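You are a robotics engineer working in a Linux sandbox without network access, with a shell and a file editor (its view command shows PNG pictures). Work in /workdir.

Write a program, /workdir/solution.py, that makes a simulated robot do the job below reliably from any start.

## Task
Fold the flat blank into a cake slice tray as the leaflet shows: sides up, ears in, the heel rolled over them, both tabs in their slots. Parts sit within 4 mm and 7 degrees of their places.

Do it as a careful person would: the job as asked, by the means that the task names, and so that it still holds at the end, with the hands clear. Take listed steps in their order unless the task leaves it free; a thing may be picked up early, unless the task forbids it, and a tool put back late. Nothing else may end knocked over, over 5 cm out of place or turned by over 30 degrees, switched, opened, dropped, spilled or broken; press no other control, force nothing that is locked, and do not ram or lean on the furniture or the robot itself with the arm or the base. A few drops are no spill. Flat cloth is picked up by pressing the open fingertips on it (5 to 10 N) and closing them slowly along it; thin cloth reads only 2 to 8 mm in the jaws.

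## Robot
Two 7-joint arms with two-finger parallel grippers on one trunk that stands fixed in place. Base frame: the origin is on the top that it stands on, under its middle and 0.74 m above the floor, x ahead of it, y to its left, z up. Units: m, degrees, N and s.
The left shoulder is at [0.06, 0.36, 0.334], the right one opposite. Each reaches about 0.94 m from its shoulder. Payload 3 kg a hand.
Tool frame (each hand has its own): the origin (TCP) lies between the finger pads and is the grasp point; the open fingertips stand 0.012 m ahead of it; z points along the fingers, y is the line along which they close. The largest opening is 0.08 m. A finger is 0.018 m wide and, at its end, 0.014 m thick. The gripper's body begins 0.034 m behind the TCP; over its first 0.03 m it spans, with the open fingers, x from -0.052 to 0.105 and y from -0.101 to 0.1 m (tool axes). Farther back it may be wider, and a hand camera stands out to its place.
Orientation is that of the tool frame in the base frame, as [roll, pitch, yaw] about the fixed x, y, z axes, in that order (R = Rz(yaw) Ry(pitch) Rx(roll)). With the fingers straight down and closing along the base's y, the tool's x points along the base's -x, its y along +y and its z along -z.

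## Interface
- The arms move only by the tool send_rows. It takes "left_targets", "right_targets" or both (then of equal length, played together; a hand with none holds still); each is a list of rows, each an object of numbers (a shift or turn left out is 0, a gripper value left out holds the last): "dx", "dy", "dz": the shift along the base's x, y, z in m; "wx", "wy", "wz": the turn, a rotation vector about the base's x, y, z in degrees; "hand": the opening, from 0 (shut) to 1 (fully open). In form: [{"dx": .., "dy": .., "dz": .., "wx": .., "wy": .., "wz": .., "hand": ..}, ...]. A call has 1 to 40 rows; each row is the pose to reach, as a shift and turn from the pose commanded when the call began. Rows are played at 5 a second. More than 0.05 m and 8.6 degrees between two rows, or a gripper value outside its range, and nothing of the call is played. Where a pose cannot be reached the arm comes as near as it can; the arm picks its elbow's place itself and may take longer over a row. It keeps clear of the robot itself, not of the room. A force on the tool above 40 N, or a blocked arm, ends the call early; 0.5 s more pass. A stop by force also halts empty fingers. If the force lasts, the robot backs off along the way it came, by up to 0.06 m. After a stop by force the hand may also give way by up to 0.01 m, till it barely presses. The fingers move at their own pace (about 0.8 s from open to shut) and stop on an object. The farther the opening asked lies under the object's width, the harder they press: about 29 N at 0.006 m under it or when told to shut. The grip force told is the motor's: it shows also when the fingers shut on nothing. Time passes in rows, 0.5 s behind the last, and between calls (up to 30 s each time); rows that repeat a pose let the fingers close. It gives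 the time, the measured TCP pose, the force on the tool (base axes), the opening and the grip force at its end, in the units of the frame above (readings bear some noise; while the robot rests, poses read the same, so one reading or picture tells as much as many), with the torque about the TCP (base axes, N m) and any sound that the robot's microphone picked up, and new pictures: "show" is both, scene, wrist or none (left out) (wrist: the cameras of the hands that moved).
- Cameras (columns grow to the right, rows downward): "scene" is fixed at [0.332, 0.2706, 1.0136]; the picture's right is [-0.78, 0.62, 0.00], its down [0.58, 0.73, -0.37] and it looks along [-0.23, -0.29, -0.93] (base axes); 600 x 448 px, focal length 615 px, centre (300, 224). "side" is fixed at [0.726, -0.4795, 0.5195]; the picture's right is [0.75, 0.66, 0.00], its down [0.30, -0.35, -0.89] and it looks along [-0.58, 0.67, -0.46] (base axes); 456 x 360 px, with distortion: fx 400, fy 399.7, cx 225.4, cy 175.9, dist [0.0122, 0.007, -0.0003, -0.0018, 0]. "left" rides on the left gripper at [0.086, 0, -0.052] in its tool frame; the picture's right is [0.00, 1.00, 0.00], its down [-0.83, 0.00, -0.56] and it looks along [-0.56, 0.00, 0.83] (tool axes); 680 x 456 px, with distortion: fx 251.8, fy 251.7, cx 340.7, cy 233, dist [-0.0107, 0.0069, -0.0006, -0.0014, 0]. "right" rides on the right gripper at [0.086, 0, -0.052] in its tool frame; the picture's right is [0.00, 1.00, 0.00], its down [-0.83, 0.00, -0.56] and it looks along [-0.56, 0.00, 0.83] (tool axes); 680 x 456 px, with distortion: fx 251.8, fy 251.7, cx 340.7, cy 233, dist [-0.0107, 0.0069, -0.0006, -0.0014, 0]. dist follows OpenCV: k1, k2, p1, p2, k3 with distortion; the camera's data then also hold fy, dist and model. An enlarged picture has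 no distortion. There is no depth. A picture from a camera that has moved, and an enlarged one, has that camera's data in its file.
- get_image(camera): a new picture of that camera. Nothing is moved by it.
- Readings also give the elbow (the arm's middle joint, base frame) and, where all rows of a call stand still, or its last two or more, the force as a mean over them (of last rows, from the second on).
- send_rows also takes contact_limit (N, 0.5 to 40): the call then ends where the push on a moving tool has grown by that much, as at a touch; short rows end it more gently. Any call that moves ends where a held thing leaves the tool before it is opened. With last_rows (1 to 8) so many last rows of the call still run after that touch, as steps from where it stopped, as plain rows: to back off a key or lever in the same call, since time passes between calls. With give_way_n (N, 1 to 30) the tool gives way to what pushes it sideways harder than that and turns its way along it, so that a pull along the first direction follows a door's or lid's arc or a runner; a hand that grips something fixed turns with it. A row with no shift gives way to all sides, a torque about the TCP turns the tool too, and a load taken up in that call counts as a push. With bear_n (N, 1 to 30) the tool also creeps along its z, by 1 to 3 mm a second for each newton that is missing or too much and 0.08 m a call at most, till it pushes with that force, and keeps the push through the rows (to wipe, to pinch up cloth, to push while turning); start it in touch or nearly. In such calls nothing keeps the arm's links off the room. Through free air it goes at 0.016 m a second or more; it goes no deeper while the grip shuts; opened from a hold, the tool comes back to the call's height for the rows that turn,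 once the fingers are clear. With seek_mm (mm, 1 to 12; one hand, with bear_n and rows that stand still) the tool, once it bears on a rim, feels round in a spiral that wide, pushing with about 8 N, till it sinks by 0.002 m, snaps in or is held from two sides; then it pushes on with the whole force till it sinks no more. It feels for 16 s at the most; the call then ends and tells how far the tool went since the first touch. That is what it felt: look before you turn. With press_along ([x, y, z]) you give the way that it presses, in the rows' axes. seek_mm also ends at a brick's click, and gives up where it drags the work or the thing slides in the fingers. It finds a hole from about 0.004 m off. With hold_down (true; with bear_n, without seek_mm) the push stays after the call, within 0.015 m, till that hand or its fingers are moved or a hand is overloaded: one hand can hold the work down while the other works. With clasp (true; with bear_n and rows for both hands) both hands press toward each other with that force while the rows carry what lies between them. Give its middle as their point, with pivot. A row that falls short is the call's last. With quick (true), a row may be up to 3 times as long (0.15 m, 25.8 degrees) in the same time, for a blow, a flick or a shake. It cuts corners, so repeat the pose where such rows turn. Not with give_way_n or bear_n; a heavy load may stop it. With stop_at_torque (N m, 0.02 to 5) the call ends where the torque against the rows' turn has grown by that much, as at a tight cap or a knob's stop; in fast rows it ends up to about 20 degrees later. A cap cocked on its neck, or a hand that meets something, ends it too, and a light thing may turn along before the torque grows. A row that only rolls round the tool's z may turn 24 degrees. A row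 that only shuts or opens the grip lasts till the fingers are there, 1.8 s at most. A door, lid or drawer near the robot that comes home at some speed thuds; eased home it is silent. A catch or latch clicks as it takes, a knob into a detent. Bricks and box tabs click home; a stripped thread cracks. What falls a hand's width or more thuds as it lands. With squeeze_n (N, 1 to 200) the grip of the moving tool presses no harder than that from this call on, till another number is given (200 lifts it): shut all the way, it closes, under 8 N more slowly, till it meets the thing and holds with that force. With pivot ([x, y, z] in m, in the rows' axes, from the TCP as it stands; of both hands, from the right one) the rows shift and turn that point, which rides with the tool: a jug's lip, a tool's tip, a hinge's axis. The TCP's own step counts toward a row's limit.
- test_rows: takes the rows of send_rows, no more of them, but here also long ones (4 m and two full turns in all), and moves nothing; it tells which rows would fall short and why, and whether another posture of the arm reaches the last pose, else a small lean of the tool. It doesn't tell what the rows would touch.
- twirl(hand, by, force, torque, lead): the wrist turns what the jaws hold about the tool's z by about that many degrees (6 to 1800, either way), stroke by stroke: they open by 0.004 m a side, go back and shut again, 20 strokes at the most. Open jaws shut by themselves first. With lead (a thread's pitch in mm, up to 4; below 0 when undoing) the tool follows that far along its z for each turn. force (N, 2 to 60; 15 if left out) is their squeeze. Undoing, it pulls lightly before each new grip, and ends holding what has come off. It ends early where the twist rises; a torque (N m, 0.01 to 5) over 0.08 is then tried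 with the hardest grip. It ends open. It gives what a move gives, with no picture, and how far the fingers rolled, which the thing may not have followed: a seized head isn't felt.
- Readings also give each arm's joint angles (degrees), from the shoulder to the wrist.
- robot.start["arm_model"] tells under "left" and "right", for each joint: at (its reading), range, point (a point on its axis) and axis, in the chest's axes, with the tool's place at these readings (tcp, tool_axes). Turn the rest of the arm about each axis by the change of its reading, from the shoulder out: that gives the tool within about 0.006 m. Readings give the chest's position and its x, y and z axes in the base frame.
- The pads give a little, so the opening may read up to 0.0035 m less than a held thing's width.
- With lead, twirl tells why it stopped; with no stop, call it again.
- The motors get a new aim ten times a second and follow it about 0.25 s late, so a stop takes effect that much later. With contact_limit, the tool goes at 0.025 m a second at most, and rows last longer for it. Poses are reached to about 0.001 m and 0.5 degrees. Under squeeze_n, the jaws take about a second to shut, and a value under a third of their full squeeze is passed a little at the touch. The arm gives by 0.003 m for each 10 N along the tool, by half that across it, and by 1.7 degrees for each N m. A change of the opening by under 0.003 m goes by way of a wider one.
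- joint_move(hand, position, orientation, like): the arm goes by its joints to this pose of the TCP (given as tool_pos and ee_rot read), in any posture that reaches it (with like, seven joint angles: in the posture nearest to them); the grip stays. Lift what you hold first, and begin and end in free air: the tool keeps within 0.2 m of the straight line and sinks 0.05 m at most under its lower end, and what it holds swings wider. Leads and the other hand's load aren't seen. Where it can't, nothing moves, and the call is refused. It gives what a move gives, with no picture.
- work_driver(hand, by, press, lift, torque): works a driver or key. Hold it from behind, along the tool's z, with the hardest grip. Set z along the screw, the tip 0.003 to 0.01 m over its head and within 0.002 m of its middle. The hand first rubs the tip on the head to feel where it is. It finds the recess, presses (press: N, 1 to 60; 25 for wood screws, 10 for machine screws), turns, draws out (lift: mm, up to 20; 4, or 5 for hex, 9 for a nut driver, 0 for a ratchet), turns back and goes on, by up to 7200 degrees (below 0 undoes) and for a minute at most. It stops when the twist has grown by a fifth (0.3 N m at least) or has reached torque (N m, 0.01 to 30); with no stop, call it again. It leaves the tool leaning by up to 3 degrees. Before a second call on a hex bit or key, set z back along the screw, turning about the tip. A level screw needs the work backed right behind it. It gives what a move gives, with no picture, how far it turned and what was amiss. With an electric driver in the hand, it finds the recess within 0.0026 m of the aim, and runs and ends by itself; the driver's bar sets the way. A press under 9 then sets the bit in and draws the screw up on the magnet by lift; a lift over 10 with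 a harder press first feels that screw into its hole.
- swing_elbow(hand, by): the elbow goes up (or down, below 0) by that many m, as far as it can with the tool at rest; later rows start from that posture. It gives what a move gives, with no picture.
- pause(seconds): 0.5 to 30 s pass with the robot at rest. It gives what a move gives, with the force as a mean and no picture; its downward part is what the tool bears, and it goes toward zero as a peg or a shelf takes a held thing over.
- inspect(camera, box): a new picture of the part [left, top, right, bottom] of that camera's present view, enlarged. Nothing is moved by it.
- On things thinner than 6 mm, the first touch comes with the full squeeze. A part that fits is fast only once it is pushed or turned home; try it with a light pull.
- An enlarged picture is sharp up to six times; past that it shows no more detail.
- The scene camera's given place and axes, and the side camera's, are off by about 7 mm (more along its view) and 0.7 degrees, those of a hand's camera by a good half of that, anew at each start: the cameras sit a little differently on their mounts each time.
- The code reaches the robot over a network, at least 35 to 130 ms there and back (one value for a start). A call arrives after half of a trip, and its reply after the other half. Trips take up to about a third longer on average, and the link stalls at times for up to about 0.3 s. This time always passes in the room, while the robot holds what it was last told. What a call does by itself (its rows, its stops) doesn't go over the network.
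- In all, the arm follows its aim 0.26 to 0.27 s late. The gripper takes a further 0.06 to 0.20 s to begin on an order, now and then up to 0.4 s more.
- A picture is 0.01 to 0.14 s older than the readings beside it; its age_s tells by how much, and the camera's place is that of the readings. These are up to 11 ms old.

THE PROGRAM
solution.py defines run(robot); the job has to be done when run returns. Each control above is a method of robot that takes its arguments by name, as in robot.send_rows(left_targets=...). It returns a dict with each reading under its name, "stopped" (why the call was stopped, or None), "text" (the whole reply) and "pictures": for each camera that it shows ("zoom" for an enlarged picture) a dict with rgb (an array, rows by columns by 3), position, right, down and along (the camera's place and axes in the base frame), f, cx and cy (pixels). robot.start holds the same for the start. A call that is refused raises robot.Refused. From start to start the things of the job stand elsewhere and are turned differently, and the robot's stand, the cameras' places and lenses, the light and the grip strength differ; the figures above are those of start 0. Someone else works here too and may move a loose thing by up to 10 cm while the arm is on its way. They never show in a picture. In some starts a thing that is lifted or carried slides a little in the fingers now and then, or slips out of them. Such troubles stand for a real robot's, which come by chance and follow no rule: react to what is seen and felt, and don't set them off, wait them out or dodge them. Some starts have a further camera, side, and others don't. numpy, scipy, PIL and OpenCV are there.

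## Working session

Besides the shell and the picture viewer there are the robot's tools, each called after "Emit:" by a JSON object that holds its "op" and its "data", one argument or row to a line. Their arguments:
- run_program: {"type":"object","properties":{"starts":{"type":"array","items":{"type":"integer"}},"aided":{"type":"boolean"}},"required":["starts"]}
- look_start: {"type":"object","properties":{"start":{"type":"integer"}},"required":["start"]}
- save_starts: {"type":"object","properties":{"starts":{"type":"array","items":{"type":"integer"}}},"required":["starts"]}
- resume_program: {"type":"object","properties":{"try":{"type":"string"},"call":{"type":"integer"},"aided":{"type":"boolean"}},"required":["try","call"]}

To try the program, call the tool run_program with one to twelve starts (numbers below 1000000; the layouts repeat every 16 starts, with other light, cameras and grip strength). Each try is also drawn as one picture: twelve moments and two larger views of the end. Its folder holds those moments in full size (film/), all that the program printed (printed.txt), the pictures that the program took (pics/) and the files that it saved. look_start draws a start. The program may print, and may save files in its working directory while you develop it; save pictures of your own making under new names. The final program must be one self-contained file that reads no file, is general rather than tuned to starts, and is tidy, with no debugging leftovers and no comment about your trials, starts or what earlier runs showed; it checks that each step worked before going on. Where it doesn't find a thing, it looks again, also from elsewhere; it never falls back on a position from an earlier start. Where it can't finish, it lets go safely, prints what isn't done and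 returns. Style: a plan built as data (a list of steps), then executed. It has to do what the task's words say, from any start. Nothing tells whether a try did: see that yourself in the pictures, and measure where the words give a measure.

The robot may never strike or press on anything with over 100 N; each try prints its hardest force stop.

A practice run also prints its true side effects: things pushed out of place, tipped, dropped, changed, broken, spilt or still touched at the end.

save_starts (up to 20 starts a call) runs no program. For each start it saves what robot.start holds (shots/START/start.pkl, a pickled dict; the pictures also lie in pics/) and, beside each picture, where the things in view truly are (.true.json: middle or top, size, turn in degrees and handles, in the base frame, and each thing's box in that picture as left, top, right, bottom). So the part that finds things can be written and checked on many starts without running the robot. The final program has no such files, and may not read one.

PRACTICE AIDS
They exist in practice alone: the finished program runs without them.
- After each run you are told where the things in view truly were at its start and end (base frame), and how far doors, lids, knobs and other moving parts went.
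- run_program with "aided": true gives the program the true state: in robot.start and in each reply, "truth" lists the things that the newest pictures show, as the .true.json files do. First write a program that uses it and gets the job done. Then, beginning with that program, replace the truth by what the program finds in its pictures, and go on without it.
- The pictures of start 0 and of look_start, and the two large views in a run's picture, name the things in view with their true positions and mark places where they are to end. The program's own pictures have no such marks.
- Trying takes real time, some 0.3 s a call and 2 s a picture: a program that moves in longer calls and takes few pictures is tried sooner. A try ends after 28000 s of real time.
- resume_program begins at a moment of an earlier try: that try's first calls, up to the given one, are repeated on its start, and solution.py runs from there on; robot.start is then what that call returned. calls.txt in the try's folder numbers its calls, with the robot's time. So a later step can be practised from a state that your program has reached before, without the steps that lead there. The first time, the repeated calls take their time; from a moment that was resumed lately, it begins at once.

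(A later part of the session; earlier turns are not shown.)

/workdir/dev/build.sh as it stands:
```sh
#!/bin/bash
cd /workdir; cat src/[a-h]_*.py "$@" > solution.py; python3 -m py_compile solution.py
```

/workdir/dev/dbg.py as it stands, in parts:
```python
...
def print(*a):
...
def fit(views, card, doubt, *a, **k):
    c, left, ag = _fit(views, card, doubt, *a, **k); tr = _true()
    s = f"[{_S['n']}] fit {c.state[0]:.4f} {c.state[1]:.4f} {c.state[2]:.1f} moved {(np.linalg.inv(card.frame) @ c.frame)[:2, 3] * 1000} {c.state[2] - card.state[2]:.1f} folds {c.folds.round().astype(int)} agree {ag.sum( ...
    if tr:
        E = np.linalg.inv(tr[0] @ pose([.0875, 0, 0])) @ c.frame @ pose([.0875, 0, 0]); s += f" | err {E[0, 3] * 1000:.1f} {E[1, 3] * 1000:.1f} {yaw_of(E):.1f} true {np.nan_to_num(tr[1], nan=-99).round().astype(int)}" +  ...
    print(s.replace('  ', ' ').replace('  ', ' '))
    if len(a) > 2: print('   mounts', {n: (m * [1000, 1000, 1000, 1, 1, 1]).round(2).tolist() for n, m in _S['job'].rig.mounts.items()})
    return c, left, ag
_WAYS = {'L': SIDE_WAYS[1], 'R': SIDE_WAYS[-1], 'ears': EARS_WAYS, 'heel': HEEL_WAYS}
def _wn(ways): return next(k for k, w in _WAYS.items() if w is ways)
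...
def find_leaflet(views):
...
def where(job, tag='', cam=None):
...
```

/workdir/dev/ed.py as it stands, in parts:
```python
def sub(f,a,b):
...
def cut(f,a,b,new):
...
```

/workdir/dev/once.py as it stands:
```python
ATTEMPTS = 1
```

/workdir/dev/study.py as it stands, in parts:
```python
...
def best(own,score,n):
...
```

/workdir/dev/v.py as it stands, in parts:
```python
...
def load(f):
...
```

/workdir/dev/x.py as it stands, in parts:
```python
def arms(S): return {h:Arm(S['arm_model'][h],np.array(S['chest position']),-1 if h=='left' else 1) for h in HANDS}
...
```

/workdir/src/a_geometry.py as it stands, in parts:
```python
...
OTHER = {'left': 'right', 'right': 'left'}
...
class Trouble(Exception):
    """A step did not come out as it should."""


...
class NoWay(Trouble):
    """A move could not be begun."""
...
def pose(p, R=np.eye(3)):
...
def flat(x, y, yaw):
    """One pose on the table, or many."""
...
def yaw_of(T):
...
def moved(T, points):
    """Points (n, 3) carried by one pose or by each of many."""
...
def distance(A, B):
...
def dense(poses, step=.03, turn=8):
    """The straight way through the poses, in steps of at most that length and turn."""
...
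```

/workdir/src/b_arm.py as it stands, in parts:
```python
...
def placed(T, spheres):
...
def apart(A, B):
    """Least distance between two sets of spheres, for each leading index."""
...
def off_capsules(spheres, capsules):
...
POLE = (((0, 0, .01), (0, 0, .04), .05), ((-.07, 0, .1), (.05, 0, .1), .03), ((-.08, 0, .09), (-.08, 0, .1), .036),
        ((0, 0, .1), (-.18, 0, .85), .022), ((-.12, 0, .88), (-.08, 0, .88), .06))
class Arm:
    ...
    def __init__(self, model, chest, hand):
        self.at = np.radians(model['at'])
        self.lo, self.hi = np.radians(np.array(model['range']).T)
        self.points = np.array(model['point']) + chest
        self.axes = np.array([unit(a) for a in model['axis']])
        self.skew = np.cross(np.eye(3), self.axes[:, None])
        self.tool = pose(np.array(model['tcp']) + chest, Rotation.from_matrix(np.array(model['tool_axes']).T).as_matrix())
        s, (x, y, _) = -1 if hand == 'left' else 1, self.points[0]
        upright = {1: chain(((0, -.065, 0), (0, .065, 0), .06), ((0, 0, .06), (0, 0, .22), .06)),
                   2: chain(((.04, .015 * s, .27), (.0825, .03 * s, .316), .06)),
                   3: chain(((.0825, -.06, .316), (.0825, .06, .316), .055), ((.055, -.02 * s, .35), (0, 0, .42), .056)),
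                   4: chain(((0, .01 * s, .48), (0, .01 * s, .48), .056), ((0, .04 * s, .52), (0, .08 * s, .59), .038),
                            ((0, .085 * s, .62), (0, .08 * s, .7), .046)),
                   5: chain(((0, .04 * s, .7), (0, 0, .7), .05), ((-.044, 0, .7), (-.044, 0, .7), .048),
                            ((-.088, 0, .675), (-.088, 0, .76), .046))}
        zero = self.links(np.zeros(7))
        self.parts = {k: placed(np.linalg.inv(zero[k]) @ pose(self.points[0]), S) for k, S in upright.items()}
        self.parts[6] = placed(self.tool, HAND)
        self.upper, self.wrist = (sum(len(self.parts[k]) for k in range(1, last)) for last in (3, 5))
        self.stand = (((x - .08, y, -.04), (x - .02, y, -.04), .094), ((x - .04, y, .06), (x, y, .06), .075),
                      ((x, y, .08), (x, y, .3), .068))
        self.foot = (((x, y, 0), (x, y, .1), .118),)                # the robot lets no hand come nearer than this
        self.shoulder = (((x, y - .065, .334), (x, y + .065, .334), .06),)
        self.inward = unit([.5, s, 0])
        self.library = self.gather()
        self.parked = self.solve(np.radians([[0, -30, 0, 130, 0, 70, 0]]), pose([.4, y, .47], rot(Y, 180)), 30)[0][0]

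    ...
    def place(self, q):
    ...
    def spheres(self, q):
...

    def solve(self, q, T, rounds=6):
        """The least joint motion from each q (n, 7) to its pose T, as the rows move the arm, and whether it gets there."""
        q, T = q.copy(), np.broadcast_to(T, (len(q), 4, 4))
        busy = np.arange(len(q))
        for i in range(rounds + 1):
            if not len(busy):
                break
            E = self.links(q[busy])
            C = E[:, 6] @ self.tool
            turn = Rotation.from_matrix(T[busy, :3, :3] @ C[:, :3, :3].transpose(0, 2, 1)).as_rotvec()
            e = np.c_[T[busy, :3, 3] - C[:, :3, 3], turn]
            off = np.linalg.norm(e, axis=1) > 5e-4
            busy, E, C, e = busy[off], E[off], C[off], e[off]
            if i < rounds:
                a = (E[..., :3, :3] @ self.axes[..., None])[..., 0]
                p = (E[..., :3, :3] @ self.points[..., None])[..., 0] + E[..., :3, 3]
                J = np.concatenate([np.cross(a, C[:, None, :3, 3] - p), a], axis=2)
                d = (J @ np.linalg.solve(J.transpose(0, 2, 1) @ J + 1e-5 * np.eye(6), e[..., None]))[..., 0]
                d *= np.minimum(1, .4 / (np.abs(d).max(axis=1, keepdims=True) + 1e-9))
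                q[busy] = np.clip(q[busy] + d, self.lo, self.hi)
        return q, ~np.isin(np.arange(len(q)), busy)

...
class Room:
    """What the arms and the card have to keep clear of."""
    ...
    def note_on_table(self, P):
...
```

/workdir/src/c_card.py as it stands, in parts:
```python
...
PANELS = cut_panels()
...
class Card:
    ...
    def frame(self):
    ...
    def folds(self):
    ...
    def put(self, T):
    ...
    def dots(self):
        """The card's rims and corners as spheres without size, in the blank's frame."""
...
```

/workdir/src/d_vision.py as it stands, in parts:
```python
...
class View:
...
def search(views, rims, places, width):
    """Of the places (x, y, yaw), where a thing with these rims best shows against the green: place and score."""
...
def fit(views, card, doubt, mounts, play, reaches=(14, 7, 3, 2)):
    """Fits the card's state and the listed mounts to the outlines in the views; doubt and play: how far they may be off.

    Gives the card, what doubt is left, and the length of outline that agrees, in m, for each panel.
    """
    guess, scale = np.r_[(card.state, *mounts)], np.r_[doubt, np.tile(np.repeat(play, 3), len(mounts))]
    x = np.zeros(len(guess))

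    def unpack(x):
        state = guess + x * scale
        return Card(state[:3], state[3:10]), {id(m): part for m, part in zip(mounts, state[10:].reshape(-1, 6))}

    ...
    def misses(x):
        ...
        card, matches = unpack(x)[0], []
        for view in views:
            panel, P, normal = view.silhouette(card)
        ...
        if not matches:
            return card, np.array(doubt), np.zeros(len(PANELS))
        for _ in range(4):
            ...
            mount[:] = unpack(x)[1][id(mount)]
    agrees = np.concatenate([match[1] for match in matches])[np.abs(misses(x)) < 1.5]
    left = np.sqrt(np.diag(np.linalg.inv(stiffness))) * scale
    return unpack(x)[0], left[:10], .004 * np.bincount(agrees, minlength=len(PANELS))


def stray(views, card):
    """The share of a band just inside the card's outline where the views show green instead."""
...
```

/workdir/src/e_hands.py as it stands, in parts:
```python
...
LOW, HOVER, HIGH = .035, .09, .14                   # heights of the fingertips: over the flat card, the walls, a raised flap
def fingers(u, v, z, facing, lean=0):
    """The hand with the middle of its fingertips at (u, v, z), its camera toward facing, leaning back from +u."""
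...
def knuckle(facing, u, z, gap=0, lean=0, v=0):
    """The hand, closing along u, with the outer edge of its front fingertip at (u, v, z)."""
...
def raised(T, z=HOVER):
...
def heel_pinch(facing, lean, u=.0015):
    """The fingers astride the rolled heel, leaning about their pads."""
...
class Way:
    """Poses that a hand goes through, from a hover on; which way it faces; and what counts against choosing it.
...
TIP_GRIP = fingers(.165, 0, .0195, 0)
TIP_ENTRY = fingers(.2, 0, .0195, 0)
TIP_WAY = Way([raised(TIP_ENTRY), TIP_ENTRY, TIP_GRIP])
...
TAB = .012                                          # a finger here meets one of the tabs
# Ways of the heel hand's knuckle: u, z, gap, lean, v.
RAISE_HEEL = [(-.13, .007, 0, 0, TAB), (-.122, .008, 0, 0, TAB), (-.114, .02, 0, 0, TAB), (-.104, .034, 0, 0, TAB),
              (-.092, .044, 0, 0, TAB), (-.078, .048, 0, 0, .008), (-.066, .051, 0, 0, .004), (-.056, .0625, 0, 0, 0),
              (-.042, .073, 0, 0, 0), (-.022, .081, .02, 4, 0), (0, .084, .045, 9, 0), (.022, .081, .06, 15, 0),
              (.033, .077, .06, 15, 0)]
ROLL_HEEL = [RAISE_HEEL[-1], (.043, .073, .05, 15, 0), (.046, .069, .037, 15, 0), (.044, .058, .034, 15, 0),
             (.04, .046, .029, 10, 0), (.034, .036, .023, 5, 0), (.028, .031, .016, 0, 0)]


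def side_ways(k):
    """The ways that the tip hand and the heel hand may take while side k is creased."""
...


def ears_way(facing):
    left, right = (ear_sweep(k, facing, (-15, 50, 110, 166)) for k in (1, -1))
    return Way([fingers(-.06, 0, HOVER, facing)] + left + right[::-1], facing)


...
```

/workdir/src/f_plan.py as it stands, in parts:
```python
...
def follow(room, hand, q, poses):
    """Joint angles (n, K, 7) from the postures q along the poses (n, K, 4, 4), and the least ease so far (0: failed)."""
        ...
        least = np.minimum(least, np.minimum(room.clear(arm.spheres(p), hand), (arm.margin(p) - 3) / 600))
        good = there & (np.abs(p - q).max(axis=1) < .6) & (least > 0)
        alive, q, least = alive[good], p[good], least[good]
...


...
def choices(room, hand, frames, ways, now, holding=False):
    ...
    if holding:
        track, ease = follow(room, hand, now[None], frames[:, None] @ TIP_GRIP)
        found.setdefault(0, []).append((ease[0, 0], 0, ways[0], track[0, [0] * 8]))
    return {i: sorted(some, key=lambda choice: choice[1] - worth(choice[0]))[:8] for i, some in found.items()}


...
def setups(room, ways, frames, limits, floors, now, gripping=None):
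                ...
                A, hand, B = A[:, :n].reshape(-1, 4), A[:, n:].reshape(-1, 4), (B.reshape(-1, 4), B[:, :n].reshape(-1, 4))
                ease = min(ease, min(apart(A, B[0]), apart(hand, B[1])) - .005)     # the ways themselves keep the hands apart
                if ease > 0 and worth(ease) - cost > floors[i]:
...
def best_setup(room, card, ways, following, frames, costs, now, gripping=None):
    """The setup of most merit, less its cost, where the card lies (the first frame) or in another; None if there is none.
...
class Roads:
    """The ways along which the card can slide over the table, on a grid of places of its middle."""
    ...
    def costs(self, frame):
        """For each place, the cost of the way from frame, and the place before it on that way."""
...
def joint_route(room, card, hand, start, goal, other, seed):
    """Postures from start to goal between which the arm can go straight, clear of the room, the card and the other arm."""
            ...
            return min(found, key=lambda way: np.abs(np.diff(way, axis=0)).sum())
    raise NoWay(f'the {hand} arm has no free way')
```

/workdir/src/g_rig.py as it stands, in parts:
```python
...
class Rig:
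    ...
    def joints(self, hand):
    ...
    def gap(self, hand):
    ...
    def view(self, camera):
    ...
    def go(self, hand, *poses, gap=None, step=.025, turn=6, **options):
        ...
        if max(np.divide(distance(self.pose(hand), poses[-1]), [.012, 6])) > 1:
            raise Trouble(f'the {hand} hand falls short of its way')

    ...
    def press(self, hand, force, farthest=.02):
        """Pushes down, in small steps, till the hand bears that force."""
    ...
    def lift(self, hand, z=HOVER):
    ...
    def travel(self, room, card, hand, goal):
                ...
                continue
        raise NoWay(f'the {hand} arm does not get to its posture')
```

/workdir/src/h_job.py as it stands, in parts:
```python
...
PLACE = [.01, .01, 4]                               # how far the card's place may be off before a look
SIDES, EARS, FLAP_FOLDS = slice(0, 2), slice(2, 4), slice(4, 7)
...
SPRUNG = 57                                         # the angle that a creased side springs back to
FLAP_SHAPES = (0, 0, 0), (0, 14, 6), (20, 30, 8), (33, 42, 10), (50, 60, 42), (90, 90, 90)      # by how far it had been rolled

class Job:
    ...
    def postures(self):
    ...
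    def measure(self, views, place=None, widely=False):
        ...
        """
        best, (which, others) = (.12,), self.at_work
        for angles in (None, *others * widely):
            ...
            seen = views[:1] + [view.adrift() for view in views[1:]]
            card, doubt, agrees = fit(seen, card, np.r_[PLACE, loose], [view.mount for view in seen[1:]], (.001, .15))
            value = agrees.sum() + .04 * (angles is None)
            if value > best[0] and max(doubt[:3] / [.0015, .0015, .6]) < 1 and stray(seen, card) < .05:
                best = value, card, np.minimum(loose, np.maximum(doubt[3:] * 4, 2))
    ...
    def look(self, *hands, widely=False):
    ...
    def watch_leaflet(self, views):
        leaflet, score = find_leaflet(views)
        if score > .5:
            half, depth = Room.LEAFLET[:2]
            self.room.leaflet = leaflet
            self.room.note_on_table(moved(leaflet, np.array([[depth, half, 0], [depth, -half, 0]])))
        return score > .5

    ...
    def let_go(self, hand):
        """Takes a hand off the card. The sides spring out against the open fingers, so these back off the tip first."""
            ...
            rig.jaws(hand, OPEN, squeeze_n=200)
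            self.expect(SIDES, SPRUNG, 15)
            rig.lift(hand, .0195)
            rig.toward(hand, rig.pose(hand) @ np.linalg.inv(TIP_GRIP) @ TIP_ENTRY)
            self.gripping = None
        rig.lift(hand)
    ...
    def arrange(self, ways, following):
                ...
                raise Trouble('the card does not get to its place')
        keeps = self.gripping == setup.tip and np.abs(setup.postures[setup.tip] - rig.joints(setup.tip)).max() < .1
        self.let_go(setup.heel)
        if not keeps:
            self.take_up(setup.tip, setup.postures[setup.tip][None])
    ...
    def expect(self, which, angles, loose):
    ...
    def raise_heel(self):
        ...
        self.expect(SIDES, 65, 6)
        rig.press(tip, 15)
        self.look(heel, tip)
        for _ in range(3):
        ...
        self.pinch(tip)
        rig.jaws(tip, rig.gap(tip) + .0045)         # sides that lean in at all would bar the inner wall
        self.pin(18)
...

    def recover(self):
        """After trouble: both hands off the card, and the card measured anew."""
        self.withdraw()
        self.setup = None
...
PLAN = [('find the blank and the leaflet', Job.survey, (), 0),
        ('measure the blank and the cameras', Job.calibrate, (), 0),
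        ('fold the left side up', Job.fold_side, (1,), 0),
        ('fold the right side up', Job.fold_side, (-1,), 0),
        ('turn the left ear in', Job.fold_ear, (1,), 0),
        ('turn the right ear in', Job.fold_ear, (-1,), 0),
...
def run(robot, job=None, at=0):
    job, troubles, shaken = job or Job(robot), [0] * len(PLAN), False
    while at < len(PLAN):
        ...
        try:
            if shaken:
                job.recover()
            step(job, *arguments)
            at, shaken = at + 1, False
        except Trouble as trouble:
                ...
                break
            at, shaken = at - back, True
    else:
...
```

View /workdir/view/a.png

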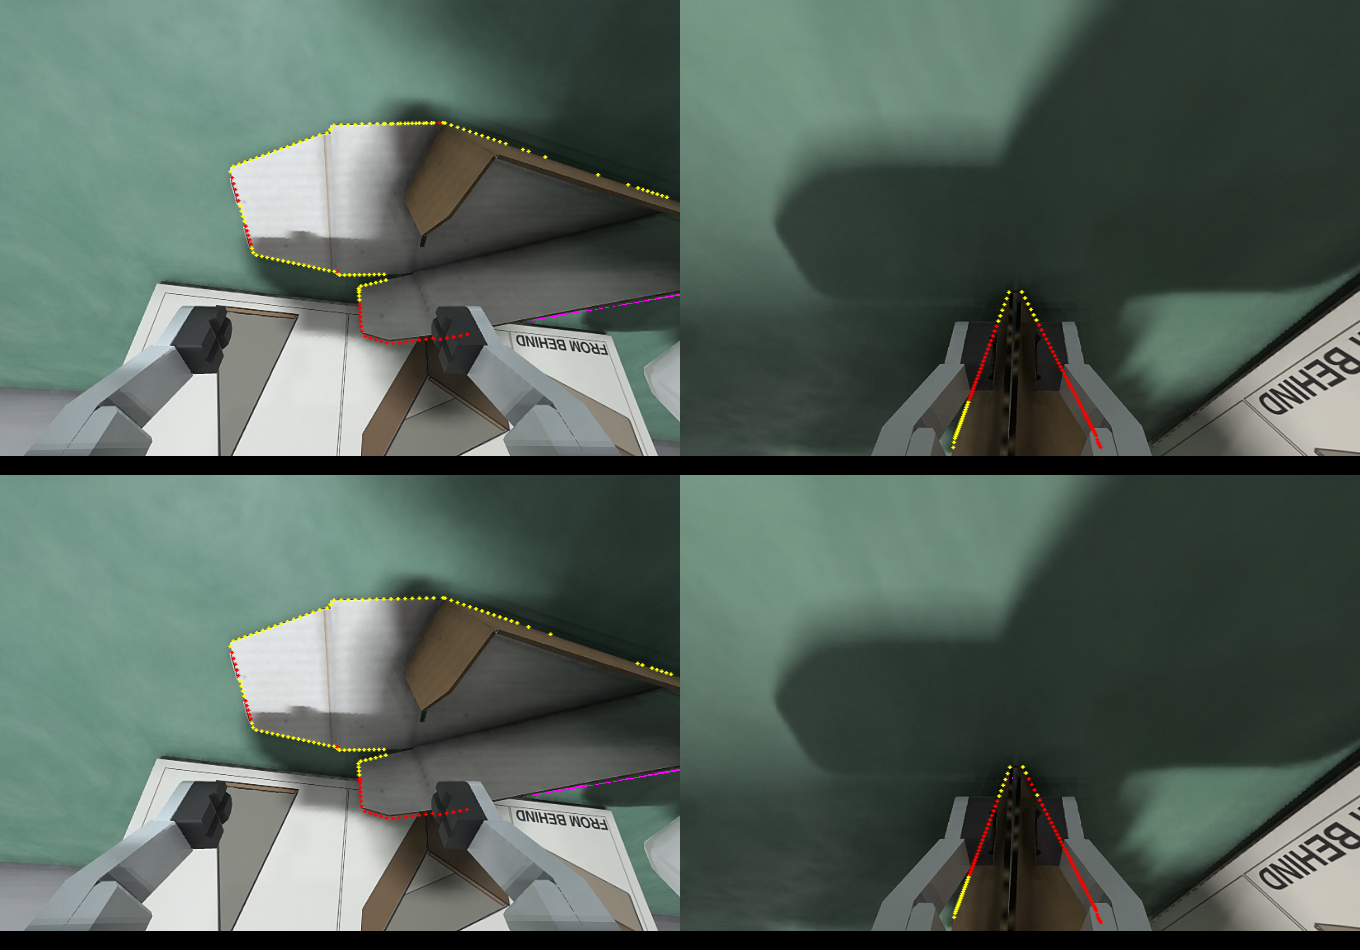

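```bash
cd /workdir && cat > dev/w.py <<'E'
import os
os.environ['OMP_NUM_THREADS']=os.environ['OPENBLAS_NUM_THREADS']='1'
import glob,pickle,base64,time,json,sys
for _f in sorted(glob.glob('/workdir/src/[a-h]_*.py')): exec(open(_f).read())
np.set_printoptions(precision=3,suppress=True,linewidth=200)
def state(run,n):
    return pickle.loads(base64.b64decode(open(f'/workdir/runs/{run}/state_{n:03d}.txt').read()))
def restore(run,n):
    st=state(run,n)
    class R: start=dict(st['now'],pictures=dict.fromkeys(st['mounts']))
    job=Job(R());job.card.state[:]=st['state'];job.room.leaflet=st['leaflet'];job.room.table=st['table'];job.gripping=st['gripping'];job.loose=st['loose'];job.rig.mounts=st['mounts'];return job,st
D=lambda q:np.degrees(q).round().astype(int).tolist()
E
cat > /tmp/a.py <<'E'
exec(open('/workdir/dev/w.py').read())
job,st=restore('062_start0',180)
room,card=job.room,job.card
arm=room.arms['right'];q0=job.rig.joints('right');print(D(q0),D(job.rig.joints('left')))
T=card.frame@TIP_WAY.poses[0]
g=arm.solve(np.radians([[50,21,-32,155,-121,-13,34]]),T,20)[0][0];print(D(g))
ob=(room.arms['left'].spheres(job.rig.joints('left')),placed(card.frame,card.dots()))
def gaps(q):
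    S=arm.spheres(q);return np.stack(room.gaps(S,'right')+[apart(S,O) for O in ob]+[(S[...,2]-S[...,3]).min(-1)-.05],axis=-1)
L=np.linspace(q0,g,9);print(gaps(L)*1000);print(np.degrees(arm.lo),np.degrees(arm.hi))
t=time.time()
try: print([D(x) for x in joint_route(room,card,'right',q0,g,job.rig.joints('left'),0)])
except Exception as e: print(e)
print(time.time()-t)
E
python3 /tmp/a.py
```

```text
[72, 13, -58, 152, -150, -24, 57] [0, -40, 0, 135, 0, 85, 0]
[82, 16, -68, 154, -143, -25, 54]
[[255.742  86.057  45.265 399.471  40.566  40.075]
 [256.144  87.055  44.753 398.054  40.379  39.979]
 [256.576  88.049  44.326 396.667  40.264  39.95 ]
 [257.037  89.04   43.984 395.31   40.218  39.989]
 [257.528  90.027  43.728 393.987  40.239  40.095]
 [258.047  91.011  43.557 392.698  40.324  40.27 ]
 [258.594  91.992  43.47  391.448  40.462  40.514]
 [259.17   92.971  43.468 390.237  40.46   40.826]
 [259.774  93.948  43.551 389.067  40.515  41.208]]
[-164.  -99. -164.    6. -164.  -33. -209.] [164.  99. 164. 174. 164. 179. 119.]
[[72, 13, -58, 152, -150, -24, 57], [82, 16, -68, 154, -143, -25, 54]]
0.00608515739440918
```

```bash
cd /workdir && cat > /tmp/a.py <<'E'
exec(open('/workdir/dev/w.py').read())
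def pairs(A,B,k=4):
    d=np.linalg.norm(A[:,None,:3]-B[None,:,:3],axis=-1)-A[:,None,3]-B[None,:,3]
    o=np.dstack(np.unravel_index(np.argsort(d,axis=None)[:k],d.shape))[0]
    return [(int(i),int(j),round(d[i,j]*1000)) for i,j in o]
job,st=restore('062_start1',246)
room=job.room;L,R=room.arms['left'],room.arms['right']
print({k:len(v) for k,v in L.parts.items()})
for ql in ([79,28,-5,111,4,41,-138],[80,23,-6,117,3,41,-118]):
  ql=np.radians(ql);qr=np.radians([0,-40,0,135,0,85,0]);S=L.spheres(ql)
  print(L.place(ql)[:3,3],yaw_of(L.place(ql)),np.array(room.gaps(S,'left'))*1000,pairs(S,R.spheres(qr)),off_capsules(S,POLE),off_capsules(S,R.stand),off_capsules(S,R.foot))
job,st=restore('062_start5',216)
room=job.room;L,R=room.arms['left'],room.arms['right'];B=job.card.frame
ql=L.solve(np.radians([[2,2,18,160,-2,19,-110]]),B@TIP_WAY.poses[0],10)[0]
for T in dense([B@TIP_WAY.poses[0],B@TIP_ENTRY,B@fingers(.164,0,.0143,0)],.01): ql=L.solve(ql,T)[0]
qr=np.radians([[92,9,-25,150,10,22,101]])
for T in dense([B@fingers(-.06,0,.09,90),B@fingers(-.066,.082,.08,90),B@fingers(-.066,.082,.042,90)],.015):
    qr=R.solve(qr,T)[0];print((np.linalg.inv(B)@T)[:3,3],D(qr[0]),pairs(L.spheres(ql[0]),R.spheres(qr[0])))
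print(D(ql[0]))
E
python3 /tmp/a.py; grep "^  \[206\]" runs/062_start5/log.txt; sed -n 1,25p runs/062_start1/log.txt | cut -c1-200
```

```text
{1: 8, 2: 3, 3: 7, 4: 8, 5: 6, 6: 39}
[ 0.229 -0.24   0.133] -29.578010506130806 [166.879 107.551  22.904] [(25, 3, 26), (24, 3, 47), (26, 3, 54), (25, 2, 64)] 0.12824526829882688 0.046291277049580554 0.02290411065100964
[ 0.223 -0.211  0.144] -10.185777369695398 [161.314 102.988  46.76 ] [(25, 3, 47), (24, 3, 71), (26, 3, 71), (30, 3, 75)] 0.13206303326286004 0.0705611722156125 0.049421790929835674
[-0.06   0.     0.102] [92, 9, -25, 150, 10, 22, 100] [(25, 40, 42), (25, 57, 43), (24, 40, 50), (25, 56, 57)]
[-0.061  0.014  0.101] [93, 10, -24, 149, 10, 22, 102] [(25, 40, 33), (25, 57, 35), (24, 40, 42), (25, 56, 50)]
[-0.062  0.027  0.099] [94, 10, -23, 149, 11, 22, 103] [(25, 40, 24), (25, 57, 27), (24, 40, 35), (25, 39, 44)]
[-0.063  0.041  0.097] [95, 11, -22, 148, 11, 22, 105] [(25, 40, 18), (25, 57, 21), (24, 40, 29), (25, 39, 38)]
[-0.064  0.055  0.096] [96, 12, -21, 147, 12, 22, 106] [(25, 40, 13), (25, 57, 17), (24, 40, 25), (25, 39, 34)]
[-0.065  0.068  0.094] [97, 13, -21, 146, 12, 22, 108] [(25, 40, 10), (25, 57, 15), (24, 40, 22), (25, 39, 32)]
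[-0.066  0.082  0.092] [98, 14, -20, 145, 12, 23, 109] [(25, 40, 9), (25, 57, 15), (24, 40, 22), (25, 39, 32)]
[-0.066  0.082  0.08 ] [97, 16, -19, 145, 14, 21, 107] [(25, 40, 12), (25, 57, 23), (24, 40, 30), (25, 39, 34)]
[-0.066  0.082  0.067] [96, 18, -17, 144, 16, 19, 106] [(25, 40, 17), (25, 57, 32), (25, 39, 38), (24, 40, 38)]
[-0.066  0.082  0.054] [95, 20, -16, 144, 18, 18, 105] [(25, 40, 23), (25, 57, 42), (25, 39, 43), (24, 40, 48)]
[16, 17, 5, 159, -20, 4, -91]
  [206] send r n6 p -63.1 52.3 84.4 F 0.5 0.0 0.6 g 79.9/0 TEXT ['right hand out of reach, approached as far as the arm can: row 3 (row 3: the arm would meet the other arm; short by 0.009 m and 0.0 degrees)']
== [0] find the blank and the leaflet t 7
  [1] send l n4 p 354.8 88.7 320.3 F 0.3 -0.6 -0.2 g 79.8/0
  [2] send r n1 p 349.1 -343.0 319.6 F -0.4 0.6 0.0 g 80.0/0
[4] leaflet [0.349 0.013] 15 score 0.97
[4] find_card [ 0.19  -0.081 98.667] score 0.97
[4] find_card [ 0.19  -0.081 98.667] score 0.97
== [4] measure the blank and the cameras t 19
  [5] join l n0 p 58.3 11.7 190.3 F -0.5 -1.2 0.2 g 79.8/0 q [84, -13, -10, 155, -4, 38, 17] dq 4
[6] find_card [ 0.186 -0.105 98.667] score 0.92
  [7] join l n0 p -35.6 -14.1 174.7 F 0.0 -0.4 0.7 g 79.8/0 q [84, 7, -10, 133, 0, 40, -61] dq 3
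REFUSED joint_move was refused: it found no way there; nothing moved {'left': [84, 7, -10, 133, 0, 40, -61], 'right': [2, -10, 0, 130, 0, 60, 2]} left [79.0, 28.0, -5.0, 111.0, 4.0, 41.0, -138.0] [ 0.
  [8] join l n0 p -89.9 -17.4 152.4 F -0.1 0.7 -0.3 g 79.8/0 q [78, 17, -4, 123, 0, 40, -99] dq 4
REFUSED joint_move was refused: it found no way there; nothing moved {'left': [78, 17, -4, 123, 0, 40, -99], 'right': [2, -10, 0, 130, 0, 60, 2]} left [79.0, 28.0, -5.0, 111.0, 4.0, 41.0, -138.0] [ 0.
  [9] join l n0 p -114.8 -18.6 136.6 F 0.5 -0.4 0.1 g 79.8/0 q [80, 23, -6, 117, 3, 41, -119] dq 1
REFUSED joint_move was refused: it found no way there; nothing moved {'left': [80, 23, -6, 117, 3, 41, -119], 'right': [2, -10, 0, 130, 0, 60, 2]} left [79.0, 28.0, -5.0, 111.0, 4.0, 41.0, -138.0] [ 0
  [10] join r n0 p -284.6 -172.3 457.6 F 0.4 0.1 0.6 g 80.0/0 q [0, -40, 0, 135, 0, 85, 0] dq 0
REFUSED joint_move was refused: it found no way there; nothing moved {'left': [80, 23, -6, 117, 3, 41, -118], 'right': [0, -40, 0, 135, 0, 85, 0]} left [79.0, 28.0, -5.0, 111.0, 4.0, 41.0, -138.0] [ 0
REFUSED joint_move was refused: it found no way there; nothing moved {'left': [80, 23, -6, 117, 3, 41, -118], 'right': [0, -40, 0, 135, 0, 85, 0]} left [79.0, 28.0, -5.0, 111.0, 4.0, 41.0, -138.0] [ 0
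REFUSED joint_move was refused: it found no way there; nothing moved {'left': [80, 23, -6, 117, 3, 41, -118], 'right': [0, -40, 0, 135, 0, 85, 0]} left [79.0, 28.0, -5.0, 111.0, 4.0, 41.0, -138.0] [ 0
measure the blank and the cameras: the left arm does not get to its posture
[12] leaflet [0.344 0.002] 19 score 0.66
[14] fit 0.1737 -0.0951 99.4 moved [11.349 11.069] 0.7 folds [0 0 0 0 0 0 0] agree 0.85 [ 0 56 352 16 220 84 4 116] stray 0.01 doubt 0.3 0.6 0.1 | err 0.9 10.6 0.4 true [0 0 0 0 0 0 0]
== [14] measure the blank and the cameras t 45
  [15] join l n0 p 11.1 -22.9 189.5 F 0.0 0.0 0.9 g 79.8/0 q [76, -3, -3, 144, 0, 39, -136] dq 6
[16] find_card [ 0.176 -0.087 98.667] score 0.92
```

```bash
cd /workdir && cat > /tmp/a.py <<'E'
exec(open('/workdir/dev/w.py').read())
job,st=restore('062_start1',246)
A=job.room.arms
def pairs(A,B,k=1):
    d=np.linalg.norm(A[:,None,:3]-B[None,:,:3],axis=-1)-A[:,None,3]-B[None,:,3]
    o=np.dstack(np.unravel_index(np.argsort(d,axis=None)[:k],d.shape))[0]
    return [(int(i),int(j),round(d[i,j]*1000)) for i,j in o]
def rep(h,q,qo):
    a,o=A[h],A[OTHER[h]];S=a.spheres(np.radians(q))
    return pairs(S,o.spheres(np.radians(qo)))[0],[round(1000*float(x)) for x in (off_capsules(S,POLE),off_capsules(S,o.stand),off_capsules(S,o.foot),off_capsules(S[a.upper:],a.stand),off_capsules(S[a.upper:],a.foot),apart(S[:a.upper],S[a.wrist:]))]
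seen=set();ok=[]
for f in sorted(glob.glob('/workdir/runs/0[4-6]*/log.txt')):
    cur={}
    for l in open(f):
        if l.startswith('REFUSED joint'):
            m=re.search(r"(\{.*\}) (\w+) (\[.*?\])",l)
            if not m: continue
            d=eval(m[1]);h=m[2];q=eval(m[3]);k=(h,tuple(q))
            if k in seen: continue
            seen.add(k);print(f.split('/')[3],h,q,rep(h,q,d[OTHER[h]]),'from',rep(h,d[h],d[OTHER[h]]))
        m=re.search(r"join (\w) .* q (\[.*?\])",l)
        if m:
            h='left' if m[1]=='l' else 'right';cur[h]=eval(m[2])
            if OTHER[h] in cur: ok.append((f.split('/')[3],h,cur[h],*rep(h,cur[h],cur[OTHER[h]])))
print(len(ok))
for i in range(6): print(i,sorted(o[4][i] for o in ok)[:12])
print(sorted([o[3] for o in ok],key=lambda p:p[2])[:25])
E
python3 /tmp/a.py
```

```text
062_start1 left [79.0, 28.0, -5.0, 111.0, 4.0, 41.0, -138.0] ((25, 3, 27), [128, 46, 23, 230, 350, 283]) from ((31, 3, 107), [95, 141, 136, 236, 330, 283])
062_start5 left [18.0, 46.0, 78.0, 128.0, -57.0, 57.0, -137.0] ((30, 3, 29), [31, 23, 34, 225, 306, 261]) from ((29, 3, 25), [44, 56, 27, 230, 306, 264])
459
0 [14, 17, 17, 18, 18, 22, 24, 25, 27, 28, 30, 31]
1 [34, 45, 46, 48, 49, 53, 54, 57, 60, 60, 62, 66]
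2 [16, 18, 18, 18, 20, 20, 22, 22, 23, 25, 25, 26]
3 [64, 72, 72, 77, 77, 78, 84, 85, 85, 86, 86, 86]
4 [23, 24, 29, 37, 37, 37, 38, 39, 41, 41, 41, 42]
5 [68, 71, 90, 90, 91, 91, 91, 91, 94, 95, 95, 96]
[(25, 27, -85), (25, 27, -71), (24, 29, -66), (26, 29, -58), (27, 28, -32), (26, 27, -29), (41, 30, -16), (27, 28, -11), (57, 57, -9), (41, 29, -2), (58, 57, 17), (27, 28, 19), (58, 50, 25), (29, 3, 27), (27, 28, 27), (58, 57, 28), (58, 57, 28), (0, 29, 29), (0, 29, 29), (0, 29, 29), (0, 29, 30), (29, 29, 31), (29, 3, 31), (0, 29, 31), (29, 3, 31)]
```

```bash
cd /workdir && cat dev/ed.py; cat >> dev/w.py <<'E'
def start(n): return pickle.load(open(f'/workdir/shots/{n}/start.pkl','rb'))
BEHIND={0:(-.11,-.03,174,.36),8:(-.07,0.01,180,.41),10:(-.10,.05,176,.355),15:(-.065,.04,179,.36)}
REAR={2:-.155,5:-.105,14:-.12,9:-.08}
def truth(n):
    th=json.load(open(f'/workdir/shots/{n}/pics/000_scene.true.json'))['things']
    t=th[0];B=flat(*t['centre'][:2],t['yaw']+90)@pose([-.0875,0,0])
    if n in BEHIND: x,y,a,e=BEHIND[n];return B,flat(x,y,a)
    t=[t for t in th if t['name']=='leaflet'][0]
    return B,flat(*t['centre'][:2],t['yaw']+90)@pose([-.0965,0,0])
def world(n):
    class R: start=globals()['start'](n)
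    job=Job(R());B,L=truth(n);job.card.put(B);job.room.leaflet=L;half,depth=Room.LEAFLET[:2]
    job.room.note_on_table(moved(L,np.array([[depth,half,0],[depth,-half,0]])));job.room.note_on_table(moved(B,job.card.dots()[:,:3]));return job
E
cat > /tmp/a.py <<'E'
exec(open('/workdir/dev/w.py').read())
from multiprocessing import Pool
def hw(facing,pts): 
    return Way([fingers(-.08, 0, HIGH, facing), *(knuckle(facing, *point) for point in [(-.13, .06), (-.13, 0), RAISE_HEEL[6],*pts]), heel_pinch(facing, -3)], facing)
V={'15':[(.033, .077, .06, 15, 0),(.044, .058, .034, 15, 0)],'20':[(.034, .077, .07, 20, 0),(.044, .058, .034, 15, 0)],'24':[(.034, .077, .07, 24, 0),(.038,.075,.05,24,0),(.044, .058, .034, 15, 0)]}
def f(n):
    job=world(n);job.card.folds[:4]=90;out=[]
    roads=Roads(job.room,job.card,[TIP_GRIP]);costs=np.r_[0,.003+.012*roads.costs(job.card.frame)[0]]
    for k,pts in V.items():
        ways=([TIP_WAY],[hw(a,pts) for a in (90,-90)])
        s=best_setup(job.room,job.card,ways,None,np.r_[job.card.frame[None],roads.frames],costs,job.postures())
        out.append(f"{k}: "+(f"{s.ease*1000:.0f} {s.frame[:2,3]} {yaw_of(s.frame):.0f}" if s else 'NONE'))
    return n,out
print(os.cpu_count())
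with Pool(4) as p:
    for r in p.imap(f,range(16)): print(*r)
E
time python3 /tmp/a.py
```

```text
def sub(f,a,b):
    f='/workdir/src/'+next(n for n in __import__('os').listdir('/workdir/src') if n.startswith(f) and n.endswith('.py'))
    s=open(f).read(); assert s.count(a)==1,(f,a,s.count(a)); open(f,'w').write(s.replace(a,b))
def cut(f,a,b,new):
    f='/workdir/src/'+next(n for n in __import__('os').listdir('/workdir/src') if n.startswith(f) and n.endswith('.py'))
    s=open(f).read(); i=s.index(a); j=s.index(b,i+1) if b else len(s); open(f,'w').write(s[:i]+new+s[j:])
2
Still running in the background as job /tmp/bash_jobs.1000/3c688928ac47 (pid 9084).
```

```bash
cd /workdir; cat /tmp/bash_jobs.1000/3c688928ac47/stdout /tmp/bash_jobs.1000/3c688928ac47/stderr; ls /tmp/bash_jobs.1000/3c688928ac47; ps aux | grep a.py | head
```

```text
def sub(f,a,b):
    f='/workdir/src/'+next(n for n in __import__('os').listdir('/workdir/src') if n.startswith(f) and n.endswith('.py'))
    s=open(f).read(); assert s.count(a)==1,(f,a,s.count(a)); open(f,'w').write(s.replace(a,b))
def cut(f,a,b,new):
    f='/workdir/src/'+next(n for n in __import__('os').listdir('/workdir/src') if n.startswith(f) and n.endswith('.py'))
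    s=open(f).read(); i=s.index(a); j=s.index(b,i+1) if b else len(s); open(f,'w').write(s[:i]+new+s[j:])
2
0 ['15: 10 [ 0.23  -0.132] -70', '20: 10 [ 0.23  -0.132] -70', '24: 10 [ 0.23  -0.132] -70']
1 ['15: 11 [ 0.25  -0.132] -70', '20: 11 [ 0.25  -0.132] -70', '24: 11 [ 0.25  -0.132] -70']
2 ['15: 9 [0.205 0.134] 60', '20: 9 [0.205 0.134] 60', '24: 9 [0.205 0.134] 60']
3 ['15: 11 [0.305 0.01 ] 100', '20: 11 [0.305 0.01 ] 100', '24: 11 [0.305 0.01 ] 100']
4 ['15: 11 [0.305 0.094] 60', '20: 11 [0.305 0.094] 60', '24: 11 [0.305 0.094] 60']
5 ['15: 11 [0.275 0.09 ] 80', '20: 11 [0.275 0.09 ] 80', '24: 11 [0.275 0.09 ] 80']
6 ['15: 11 [0.3  0.07] 90', '20: 11 [0.3  0.07] 90', '24: 11 [0.3  0.07] 90']
7 ['15: 11 [0.419 0.163] -130', '20: 11 [0.419 0.163] -130', '24: 11 [0.419 0.163] -130']
8 ['15: 11 [0.275 0.09 ] 80', '20: 11 [0.275 0.09 ] 80', '24: 11 [0.275 0.09 ] 80']
9 ['15: 11 [0.33  0.052] 70', '20: 11 [0.33  0.052] 70', '24: 11 [0.33  0.052] 70']
10 ['15: 11 [ 0.275 -0.09 ] -80', '20: 11 [ 0.275 -0.09 ] -80', '24: 11 [ 0.275 -0.09 ] -80']
11 ['15: 11 [0.305 0.094] 60', '20: 11 [0.305 0.094] 60', '24: 11 [0.305 0.094] 60']
12 ['15: 11 [0.35  0.132] 70', '20: 11 [0.35  0.132] 70', '24: 11 [0.35  0.132] 70']
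13 ['15: 11 [ 0.3  -0.07] -90', '20: 11 [ 0.3  -0.07] -90', '24: 11 [ 0.3  -0.07] -90']
14 ['15: 11 [ 0.255 -0.09 ] -80', '20: 11 [ 0.255 -0.09 ] -80', '24: 11 [ 0.255 -0.09 ] -80']
15 ['15: 10 [0.23  0.092] 70', '20: 10 [0.23  0.132] 70', '24: 10 [0.23  0.132] 70']

real	12m19.981s
user	23m34.756s
sys	0m24.809s
pid
rc
stderr
stdout
waiter
agent     9121  0.0  0.0   4320  2592 ?        S    23:53   0:00 grep a.py
```

```bash
cd /workdir
cat > /tmp/e.py <<'E'
exec(open('/workdir/dev/ed.py').read())
# heel path
cut('e','RAISE_HEEL = [','def side_ways','''RAISE_HEEL = [(-.13, .007, 0, 0, TAB), (-.122, .008, 0, 0, TAB), (-.114, .02, 0, 0, TAB), (-.104, .034, 0, 0, TAB),
              (-.092, .044, 0, 0, TAB), (-.078, .048, 0, 0, .008), (-.066, .051, 0, 0, .004), (-.056, .0625, 0, 0, 0),
              (-.042, .073, 0, 0, 0), (-.022, .081, .02, 4, 0), (0, .084, .05, 11, 0), (.022, .081, .07, 19, 0),
              (.034, .077, .07, 24, 0)]
ROLL_HEEL = [RAISE_HEEL[-1], (.038, .0747, .05, 24, 0), (.043, .069, .039, 21, 0), (.044, .058, .034, 15, 0),
             (.04, .046, .029, 10, 0), (.034, .036, .023, 5, 0), (.028, .031, .016, 0, 0)]


''')
sub('e','''    return Way([fingers(-.06, 0, HOVER, facing)] + left + right[::-1], facing)''',
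'''    return Way([fingers(-.06, 0, HOVER, facing), raised(left[0], .08), *left, *right[::-1], raised(right[0], .08)], facing)''')
# agreement by cells
sub('d','''    Gives the card, what doubt is left, and the length of outline that agrees, in m, for each panel.''',
'''    Gives the card, what doubt is left, and the outline that agrees: its length in m and the patches of picture that it crosses.''')
sub('d','return card, np.array(doubt), np.zeros(len(PANELS))','return card, np.array(doubt), 0, 0')
sub('d','''    agrees = np.concatenate([match[1] for match in matches])[np.abs(misses(x)) < 1.5]
''','''    patches = np.vstack([np.c_[np.full(len(match[4]), i), match[4] // 12] for i, match in enumerate(matches)])[np.abs(misses(x)) < 1.5]
''')
sub('d','left[:10], .004 * np.bincount(agrees, minlength=len(PANELS))','left[:10], .004 * len(patches), len(np.unique(patches, axis=0))')
sub('h','best, (which, others) = (.12,), self.at_work','best, (which, others) = (0,), self.at_work')
sub('h','''            card, doubt, agrees = fit(seen, card, np.r_[PLACE, loose], [view.mount for view in seen[1:]], (.001, .15))
            value = agrees.sum() + .04 * (angles is None)
            if value > best[0] and max(doubt[:3] / [.0015, .0015, .6]) < 1 and stray(seen, card) < .05:''',
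'''            card, doubt, length, patches = fit(seen, card, np.r_[PLACE, loose], [view.mount for view in seen[1:]], (.001, .15))
            value = patches + 5 * (angles is None)
            if value > best[0] and length > .1 and max(doubt[:3] / [.0015, .0015, .6]) < 1 and stray(seen, card) < .05:''')
sub('h','FLAP_SHAPES = (0, 0, 0), (0, 14, 6), (20, 30, 8), (33, 42, 10), (50, 60, 42), (90, 90, 90)      # by how far it had been rolled',
'FLAP_SHAPES = (0, 0, 0), (0, 14, 6), (10, 30, 7), (19, 47, 7), (32, 43, 8), (44, 50, 8), (50, 60, 42), (90, 90, 90)')
sub('h','''            self.expect(SIDES, SPRUNG, 15)
            rig.lift(hand, .0195)''','''            self.expect(SIDES, SPRUNG, 15)
            if self.card.folds[EARS].min() > 95:
                self.expect(EARS, 88, 10)
            rig.lift(hand, .0195)''')
sub('h','''        rig.press(tip, 15)
        self.look(heel, tip)''','''        rig.press(tip, 15)
        self.look(heel, tip, widely=self.card.folds[FLAP_FOLDS].sum() > 13)''')
sub('h','rig.gap(tip) + .0045)','rig.gap(tip) + .0033)')
# leaflet
sub('h','''        leaflet, score = find_leaflet(views)
        if score > .5:
''','''        """Notes where the leaflet stands; once that is known, only a clear sight of it nearby counts."""
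        leaflet, score = find_leaflet(views)
        seen = score > .5 if self.room.leaflet is None else score > .75 and distance(leaflet, self.room.leaflet)[0] < .13
        if seen:
''')
sub('h','''[depth, -half, 0]])))
        return score > .5''','''[depth, -half, 0]])))
        return self.room.leaflet is not None''')
# holding posture
sub('f','''        track, ease = follow(room, hand, now[None], frames[:, None] @ TIP_GRIP)
        found.setdefault(0, []).append((ease[0, 0], 0, ways[0], track[0, [0] * 8]))''',
'''        ease = follow(room, hand, now[None], room.arms[hand].place(now)[None, None])[1]
        found.setdefault(0, []).append((ease[0, 0], 0, ways[0], np.tile(now, (8, 1))))''')
sub('h','''        keeps = self.gripping == setup.tip and np.abs(setup.postures[setup.tip] - rig.joints(setup.tip)).max() < .1
        self.let_go(setup.heel)
        if not keeps:''','''        keeps = np.array_equal(setup.postures[setup.tip], rig.joints(setup.tip))
        self.let_go(setup.heel)
        if not keeps:''')
sub('f','min(apart(A, B[0]), apart(hand, B[1])) - .005)','min(apart(A, B[0]), apart(hand, B[1])) - .012)')
# barred postures
sub('b','''        self.inward = unit''','''        self.balked = np.zeros((0, 7))              # postures that the robot would not take or go on from
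        self.inward = unit''')
sub('b',"(x, y + .065, .334), .06),)","(x, y + .065, .334), .072),)")
sub('b','''    def solve(self''','''    def balk(self, q):
        self.balked = np.vstack([self.balked, q])

    def solve(self''')
sub('f','''        good = there &''','''        least[(np.abs(p[:, None] - arm.balked).max(axis=2) < .25).any(axis=1)] *= .1
        good = there &''')
sub('g','''            raise Trouble(f'the {hand} hand falls short of its way')''','''            self.arms[hand].balk(self.joints(hand))
            raise Trouble(f'the {hand} hand falls short of its way')''')
sub('g','''        raise NoWay(f'the {hand} arm does not get to its posture')''','''        self.arms[hand].balk(goal)
        raise NoWay(f'the {hand} arm does not get to its posture')''')
s=open('/workdir/dev/dbg.py').read()
s=s.replace('c, left, ag = _fit','c, left, ag, cells = _fit').replace('agree {ag.sum():.2f} {(ag * 1000).round().astype(int)}','agree {ag:.2f} {cells}').replace('return c, left, ag\n','return c, left, ag, cells\n')
open('/workdir/dev/dbg.py','w').write(s)
E
python3 /tmp/e.py && grep -n "fit(" src/*.py | cut -c1-150; cat dev/res.sh dev/xp.sh; grep -n "def travel" -A20 src/g_rig.py
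```

```text
src/d_vision.py:107:def fit(views, card, doubt, mounts, play, reaches=(14, 7, 3, 2)):
src/h_job.py:77:            card, doubt, length, patches = fit(seen, card, np.r_[PLACE, loose], [view.mount for view in seen[1:]], (.001, .15))
src/h_job.py:159:        self.card = fit(views + fixed, self.card, np.r_[PLACE, self.loose], mounts, (.004, .4), (20, 12, 7, 3, 2, 2))[0]
#!/bin/bash
# res.sh RUN CALL [extra.py]: build a solution that resumes at that step
cd /workdir; f=$(ls runs/$1*/state_$(printf %03d $2).txt runs/$1*/*/state_$(printf %03d $2).txt 2>/dev/null | head -1)
printf "\n_CODE = '%s'\n_run = run\ndef run(robot): _run(robot, *_resume(robot, _CODE))\n" "$(cat $f)" > /tmp/res.py
dev/build.sh dev/dbg.py /tmp/res.py $3; echo $f
#!/bin/bash
# xp.sh RUN STATECALL X.py: experiment(job) from a saved state, with the readings of the resumed call
cd /workdir; f=$(ls runs/$1*/state_$(printf %03d $2).txt | head -1)
printf "\n_CODE = '%s'\ndef run(robot):\n    job, at = _resume(robot, _CODE); job.rig.now.update({k: v for k, v in robot.start.items() if k != 'pictures'}); _S['ang'] = 1; _S['n'] = ${4:-$2}; experiment(job)\n" "$(cat $f)" > /tmp/res.py
dev/build.sh dev/dbg.py $3 /tmp/res.py; echo $f
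137:    def travel(self, room, card, hand, goal):
138-        """Takes the arm to a posture through free air, in hops that are short enough to be nearly straight."""
139-        self.lift(hand)
140-        for attempt in range(3):
141-            if np.abs(self.joints(hand) - goal).max() < .02:
142-                return
143-            way = joint_route(room, card, hand, self.joints(hand), goal, self.joints(OTHER[hand]), attempt)
144-            try:
145-                for a, b in zip(way, way[1:]):
146-                    hops = np.abs((b - a) * [1.3, 1.3, 1.3, 1.3, 1, 1, .6]).max() * (1 + attempt) / 1.1
147-                    for q in np.linspace(a, b, int(hops) + 2)[1:]:
148-                        self.hop(hand, q)
149-                return
150-            except NoWay:
151-                continue
152-        self.arms[hand].balk(goal)
153-        raise NoWay(f'the {hand} arm does not get to its posture')
```

```bash
cd /workdir && cat > /tmp/e.py <<'E'
exec(open('/workdir/dev/ed.py').read())
sub('a','''    """A step did not come out as it should."""
''','''    """A step did not come out as it should; balked is the hand and the posture, if the robot would not go there."""

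    def __init__(self, text, balked=None):
        super().__init__(text)
        self.balked = balked
''')
sub('b','''    def balk(self, q):
        self.balked = np.vstack([self.balked, q])

''','')
sub('f','''        least[(np.abs(p[:, None] - arm.balked).max(axis=2) < .25).any(axis=1)] *= .1
''','''        least = np.where((np.abs(p[:, None] - arm.balked).max(axis=2) < .25).any(axis=1), np.minimum(least, .001), least)
''')
sub('f',"raise NoWay(f'the {hand} arm has no free way')","raise NoWay(f'the {hand} arm has no free way', (hand, goal))")
sub('g','''            self.arms[hand].balk(self.joints(hand))
            raise Trouble(f'the {hand} hand falls short of its way')''','''            raise Trouble(f'the {hand} hand falls short of its way', (hand, self.joints(hand)))''')
sub('g','''        self.arms[hand].balk(goal)
        raise NoWay(f'the {hand} arm does not get to its posture')''','''        raise NoWay(f'the {hand} arm does not get to its posture', (hand, goal))''')
sub('h','''    def recover(self):
        """After trouble: both hands off the card, and the card measured anew."""
''','''    def recover(self, trouble):
        """After trouble: both hands off the card, and the card measured anew."""
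        if trouble.balked:
            arm = self.rig.arms[trouble.balked[0]]
            arm.balked = np.vstack([arm.balked, trouble.balked[1]])
''')
sub('h','job, troubles, shaken = job or Job(robot), [0] * len(PLAN), False','job, troubles, last = job or Job(robot), [0] * len(PLAN), None')
sub('h','''            if shaken:
                job.recover()''','''            if last:
                job.recover(last)''')
sub('h','at, shaken = at + 1, False','at, last = at + 1, None')
sub('h','at, shaken = at - back, True','at, last = at - back, trouble')
E
python3 /tmp/e.py && dev/res.sh 062_start1 246 dev/once.py
```

```text
runs/062_start1/state_246.txt
```

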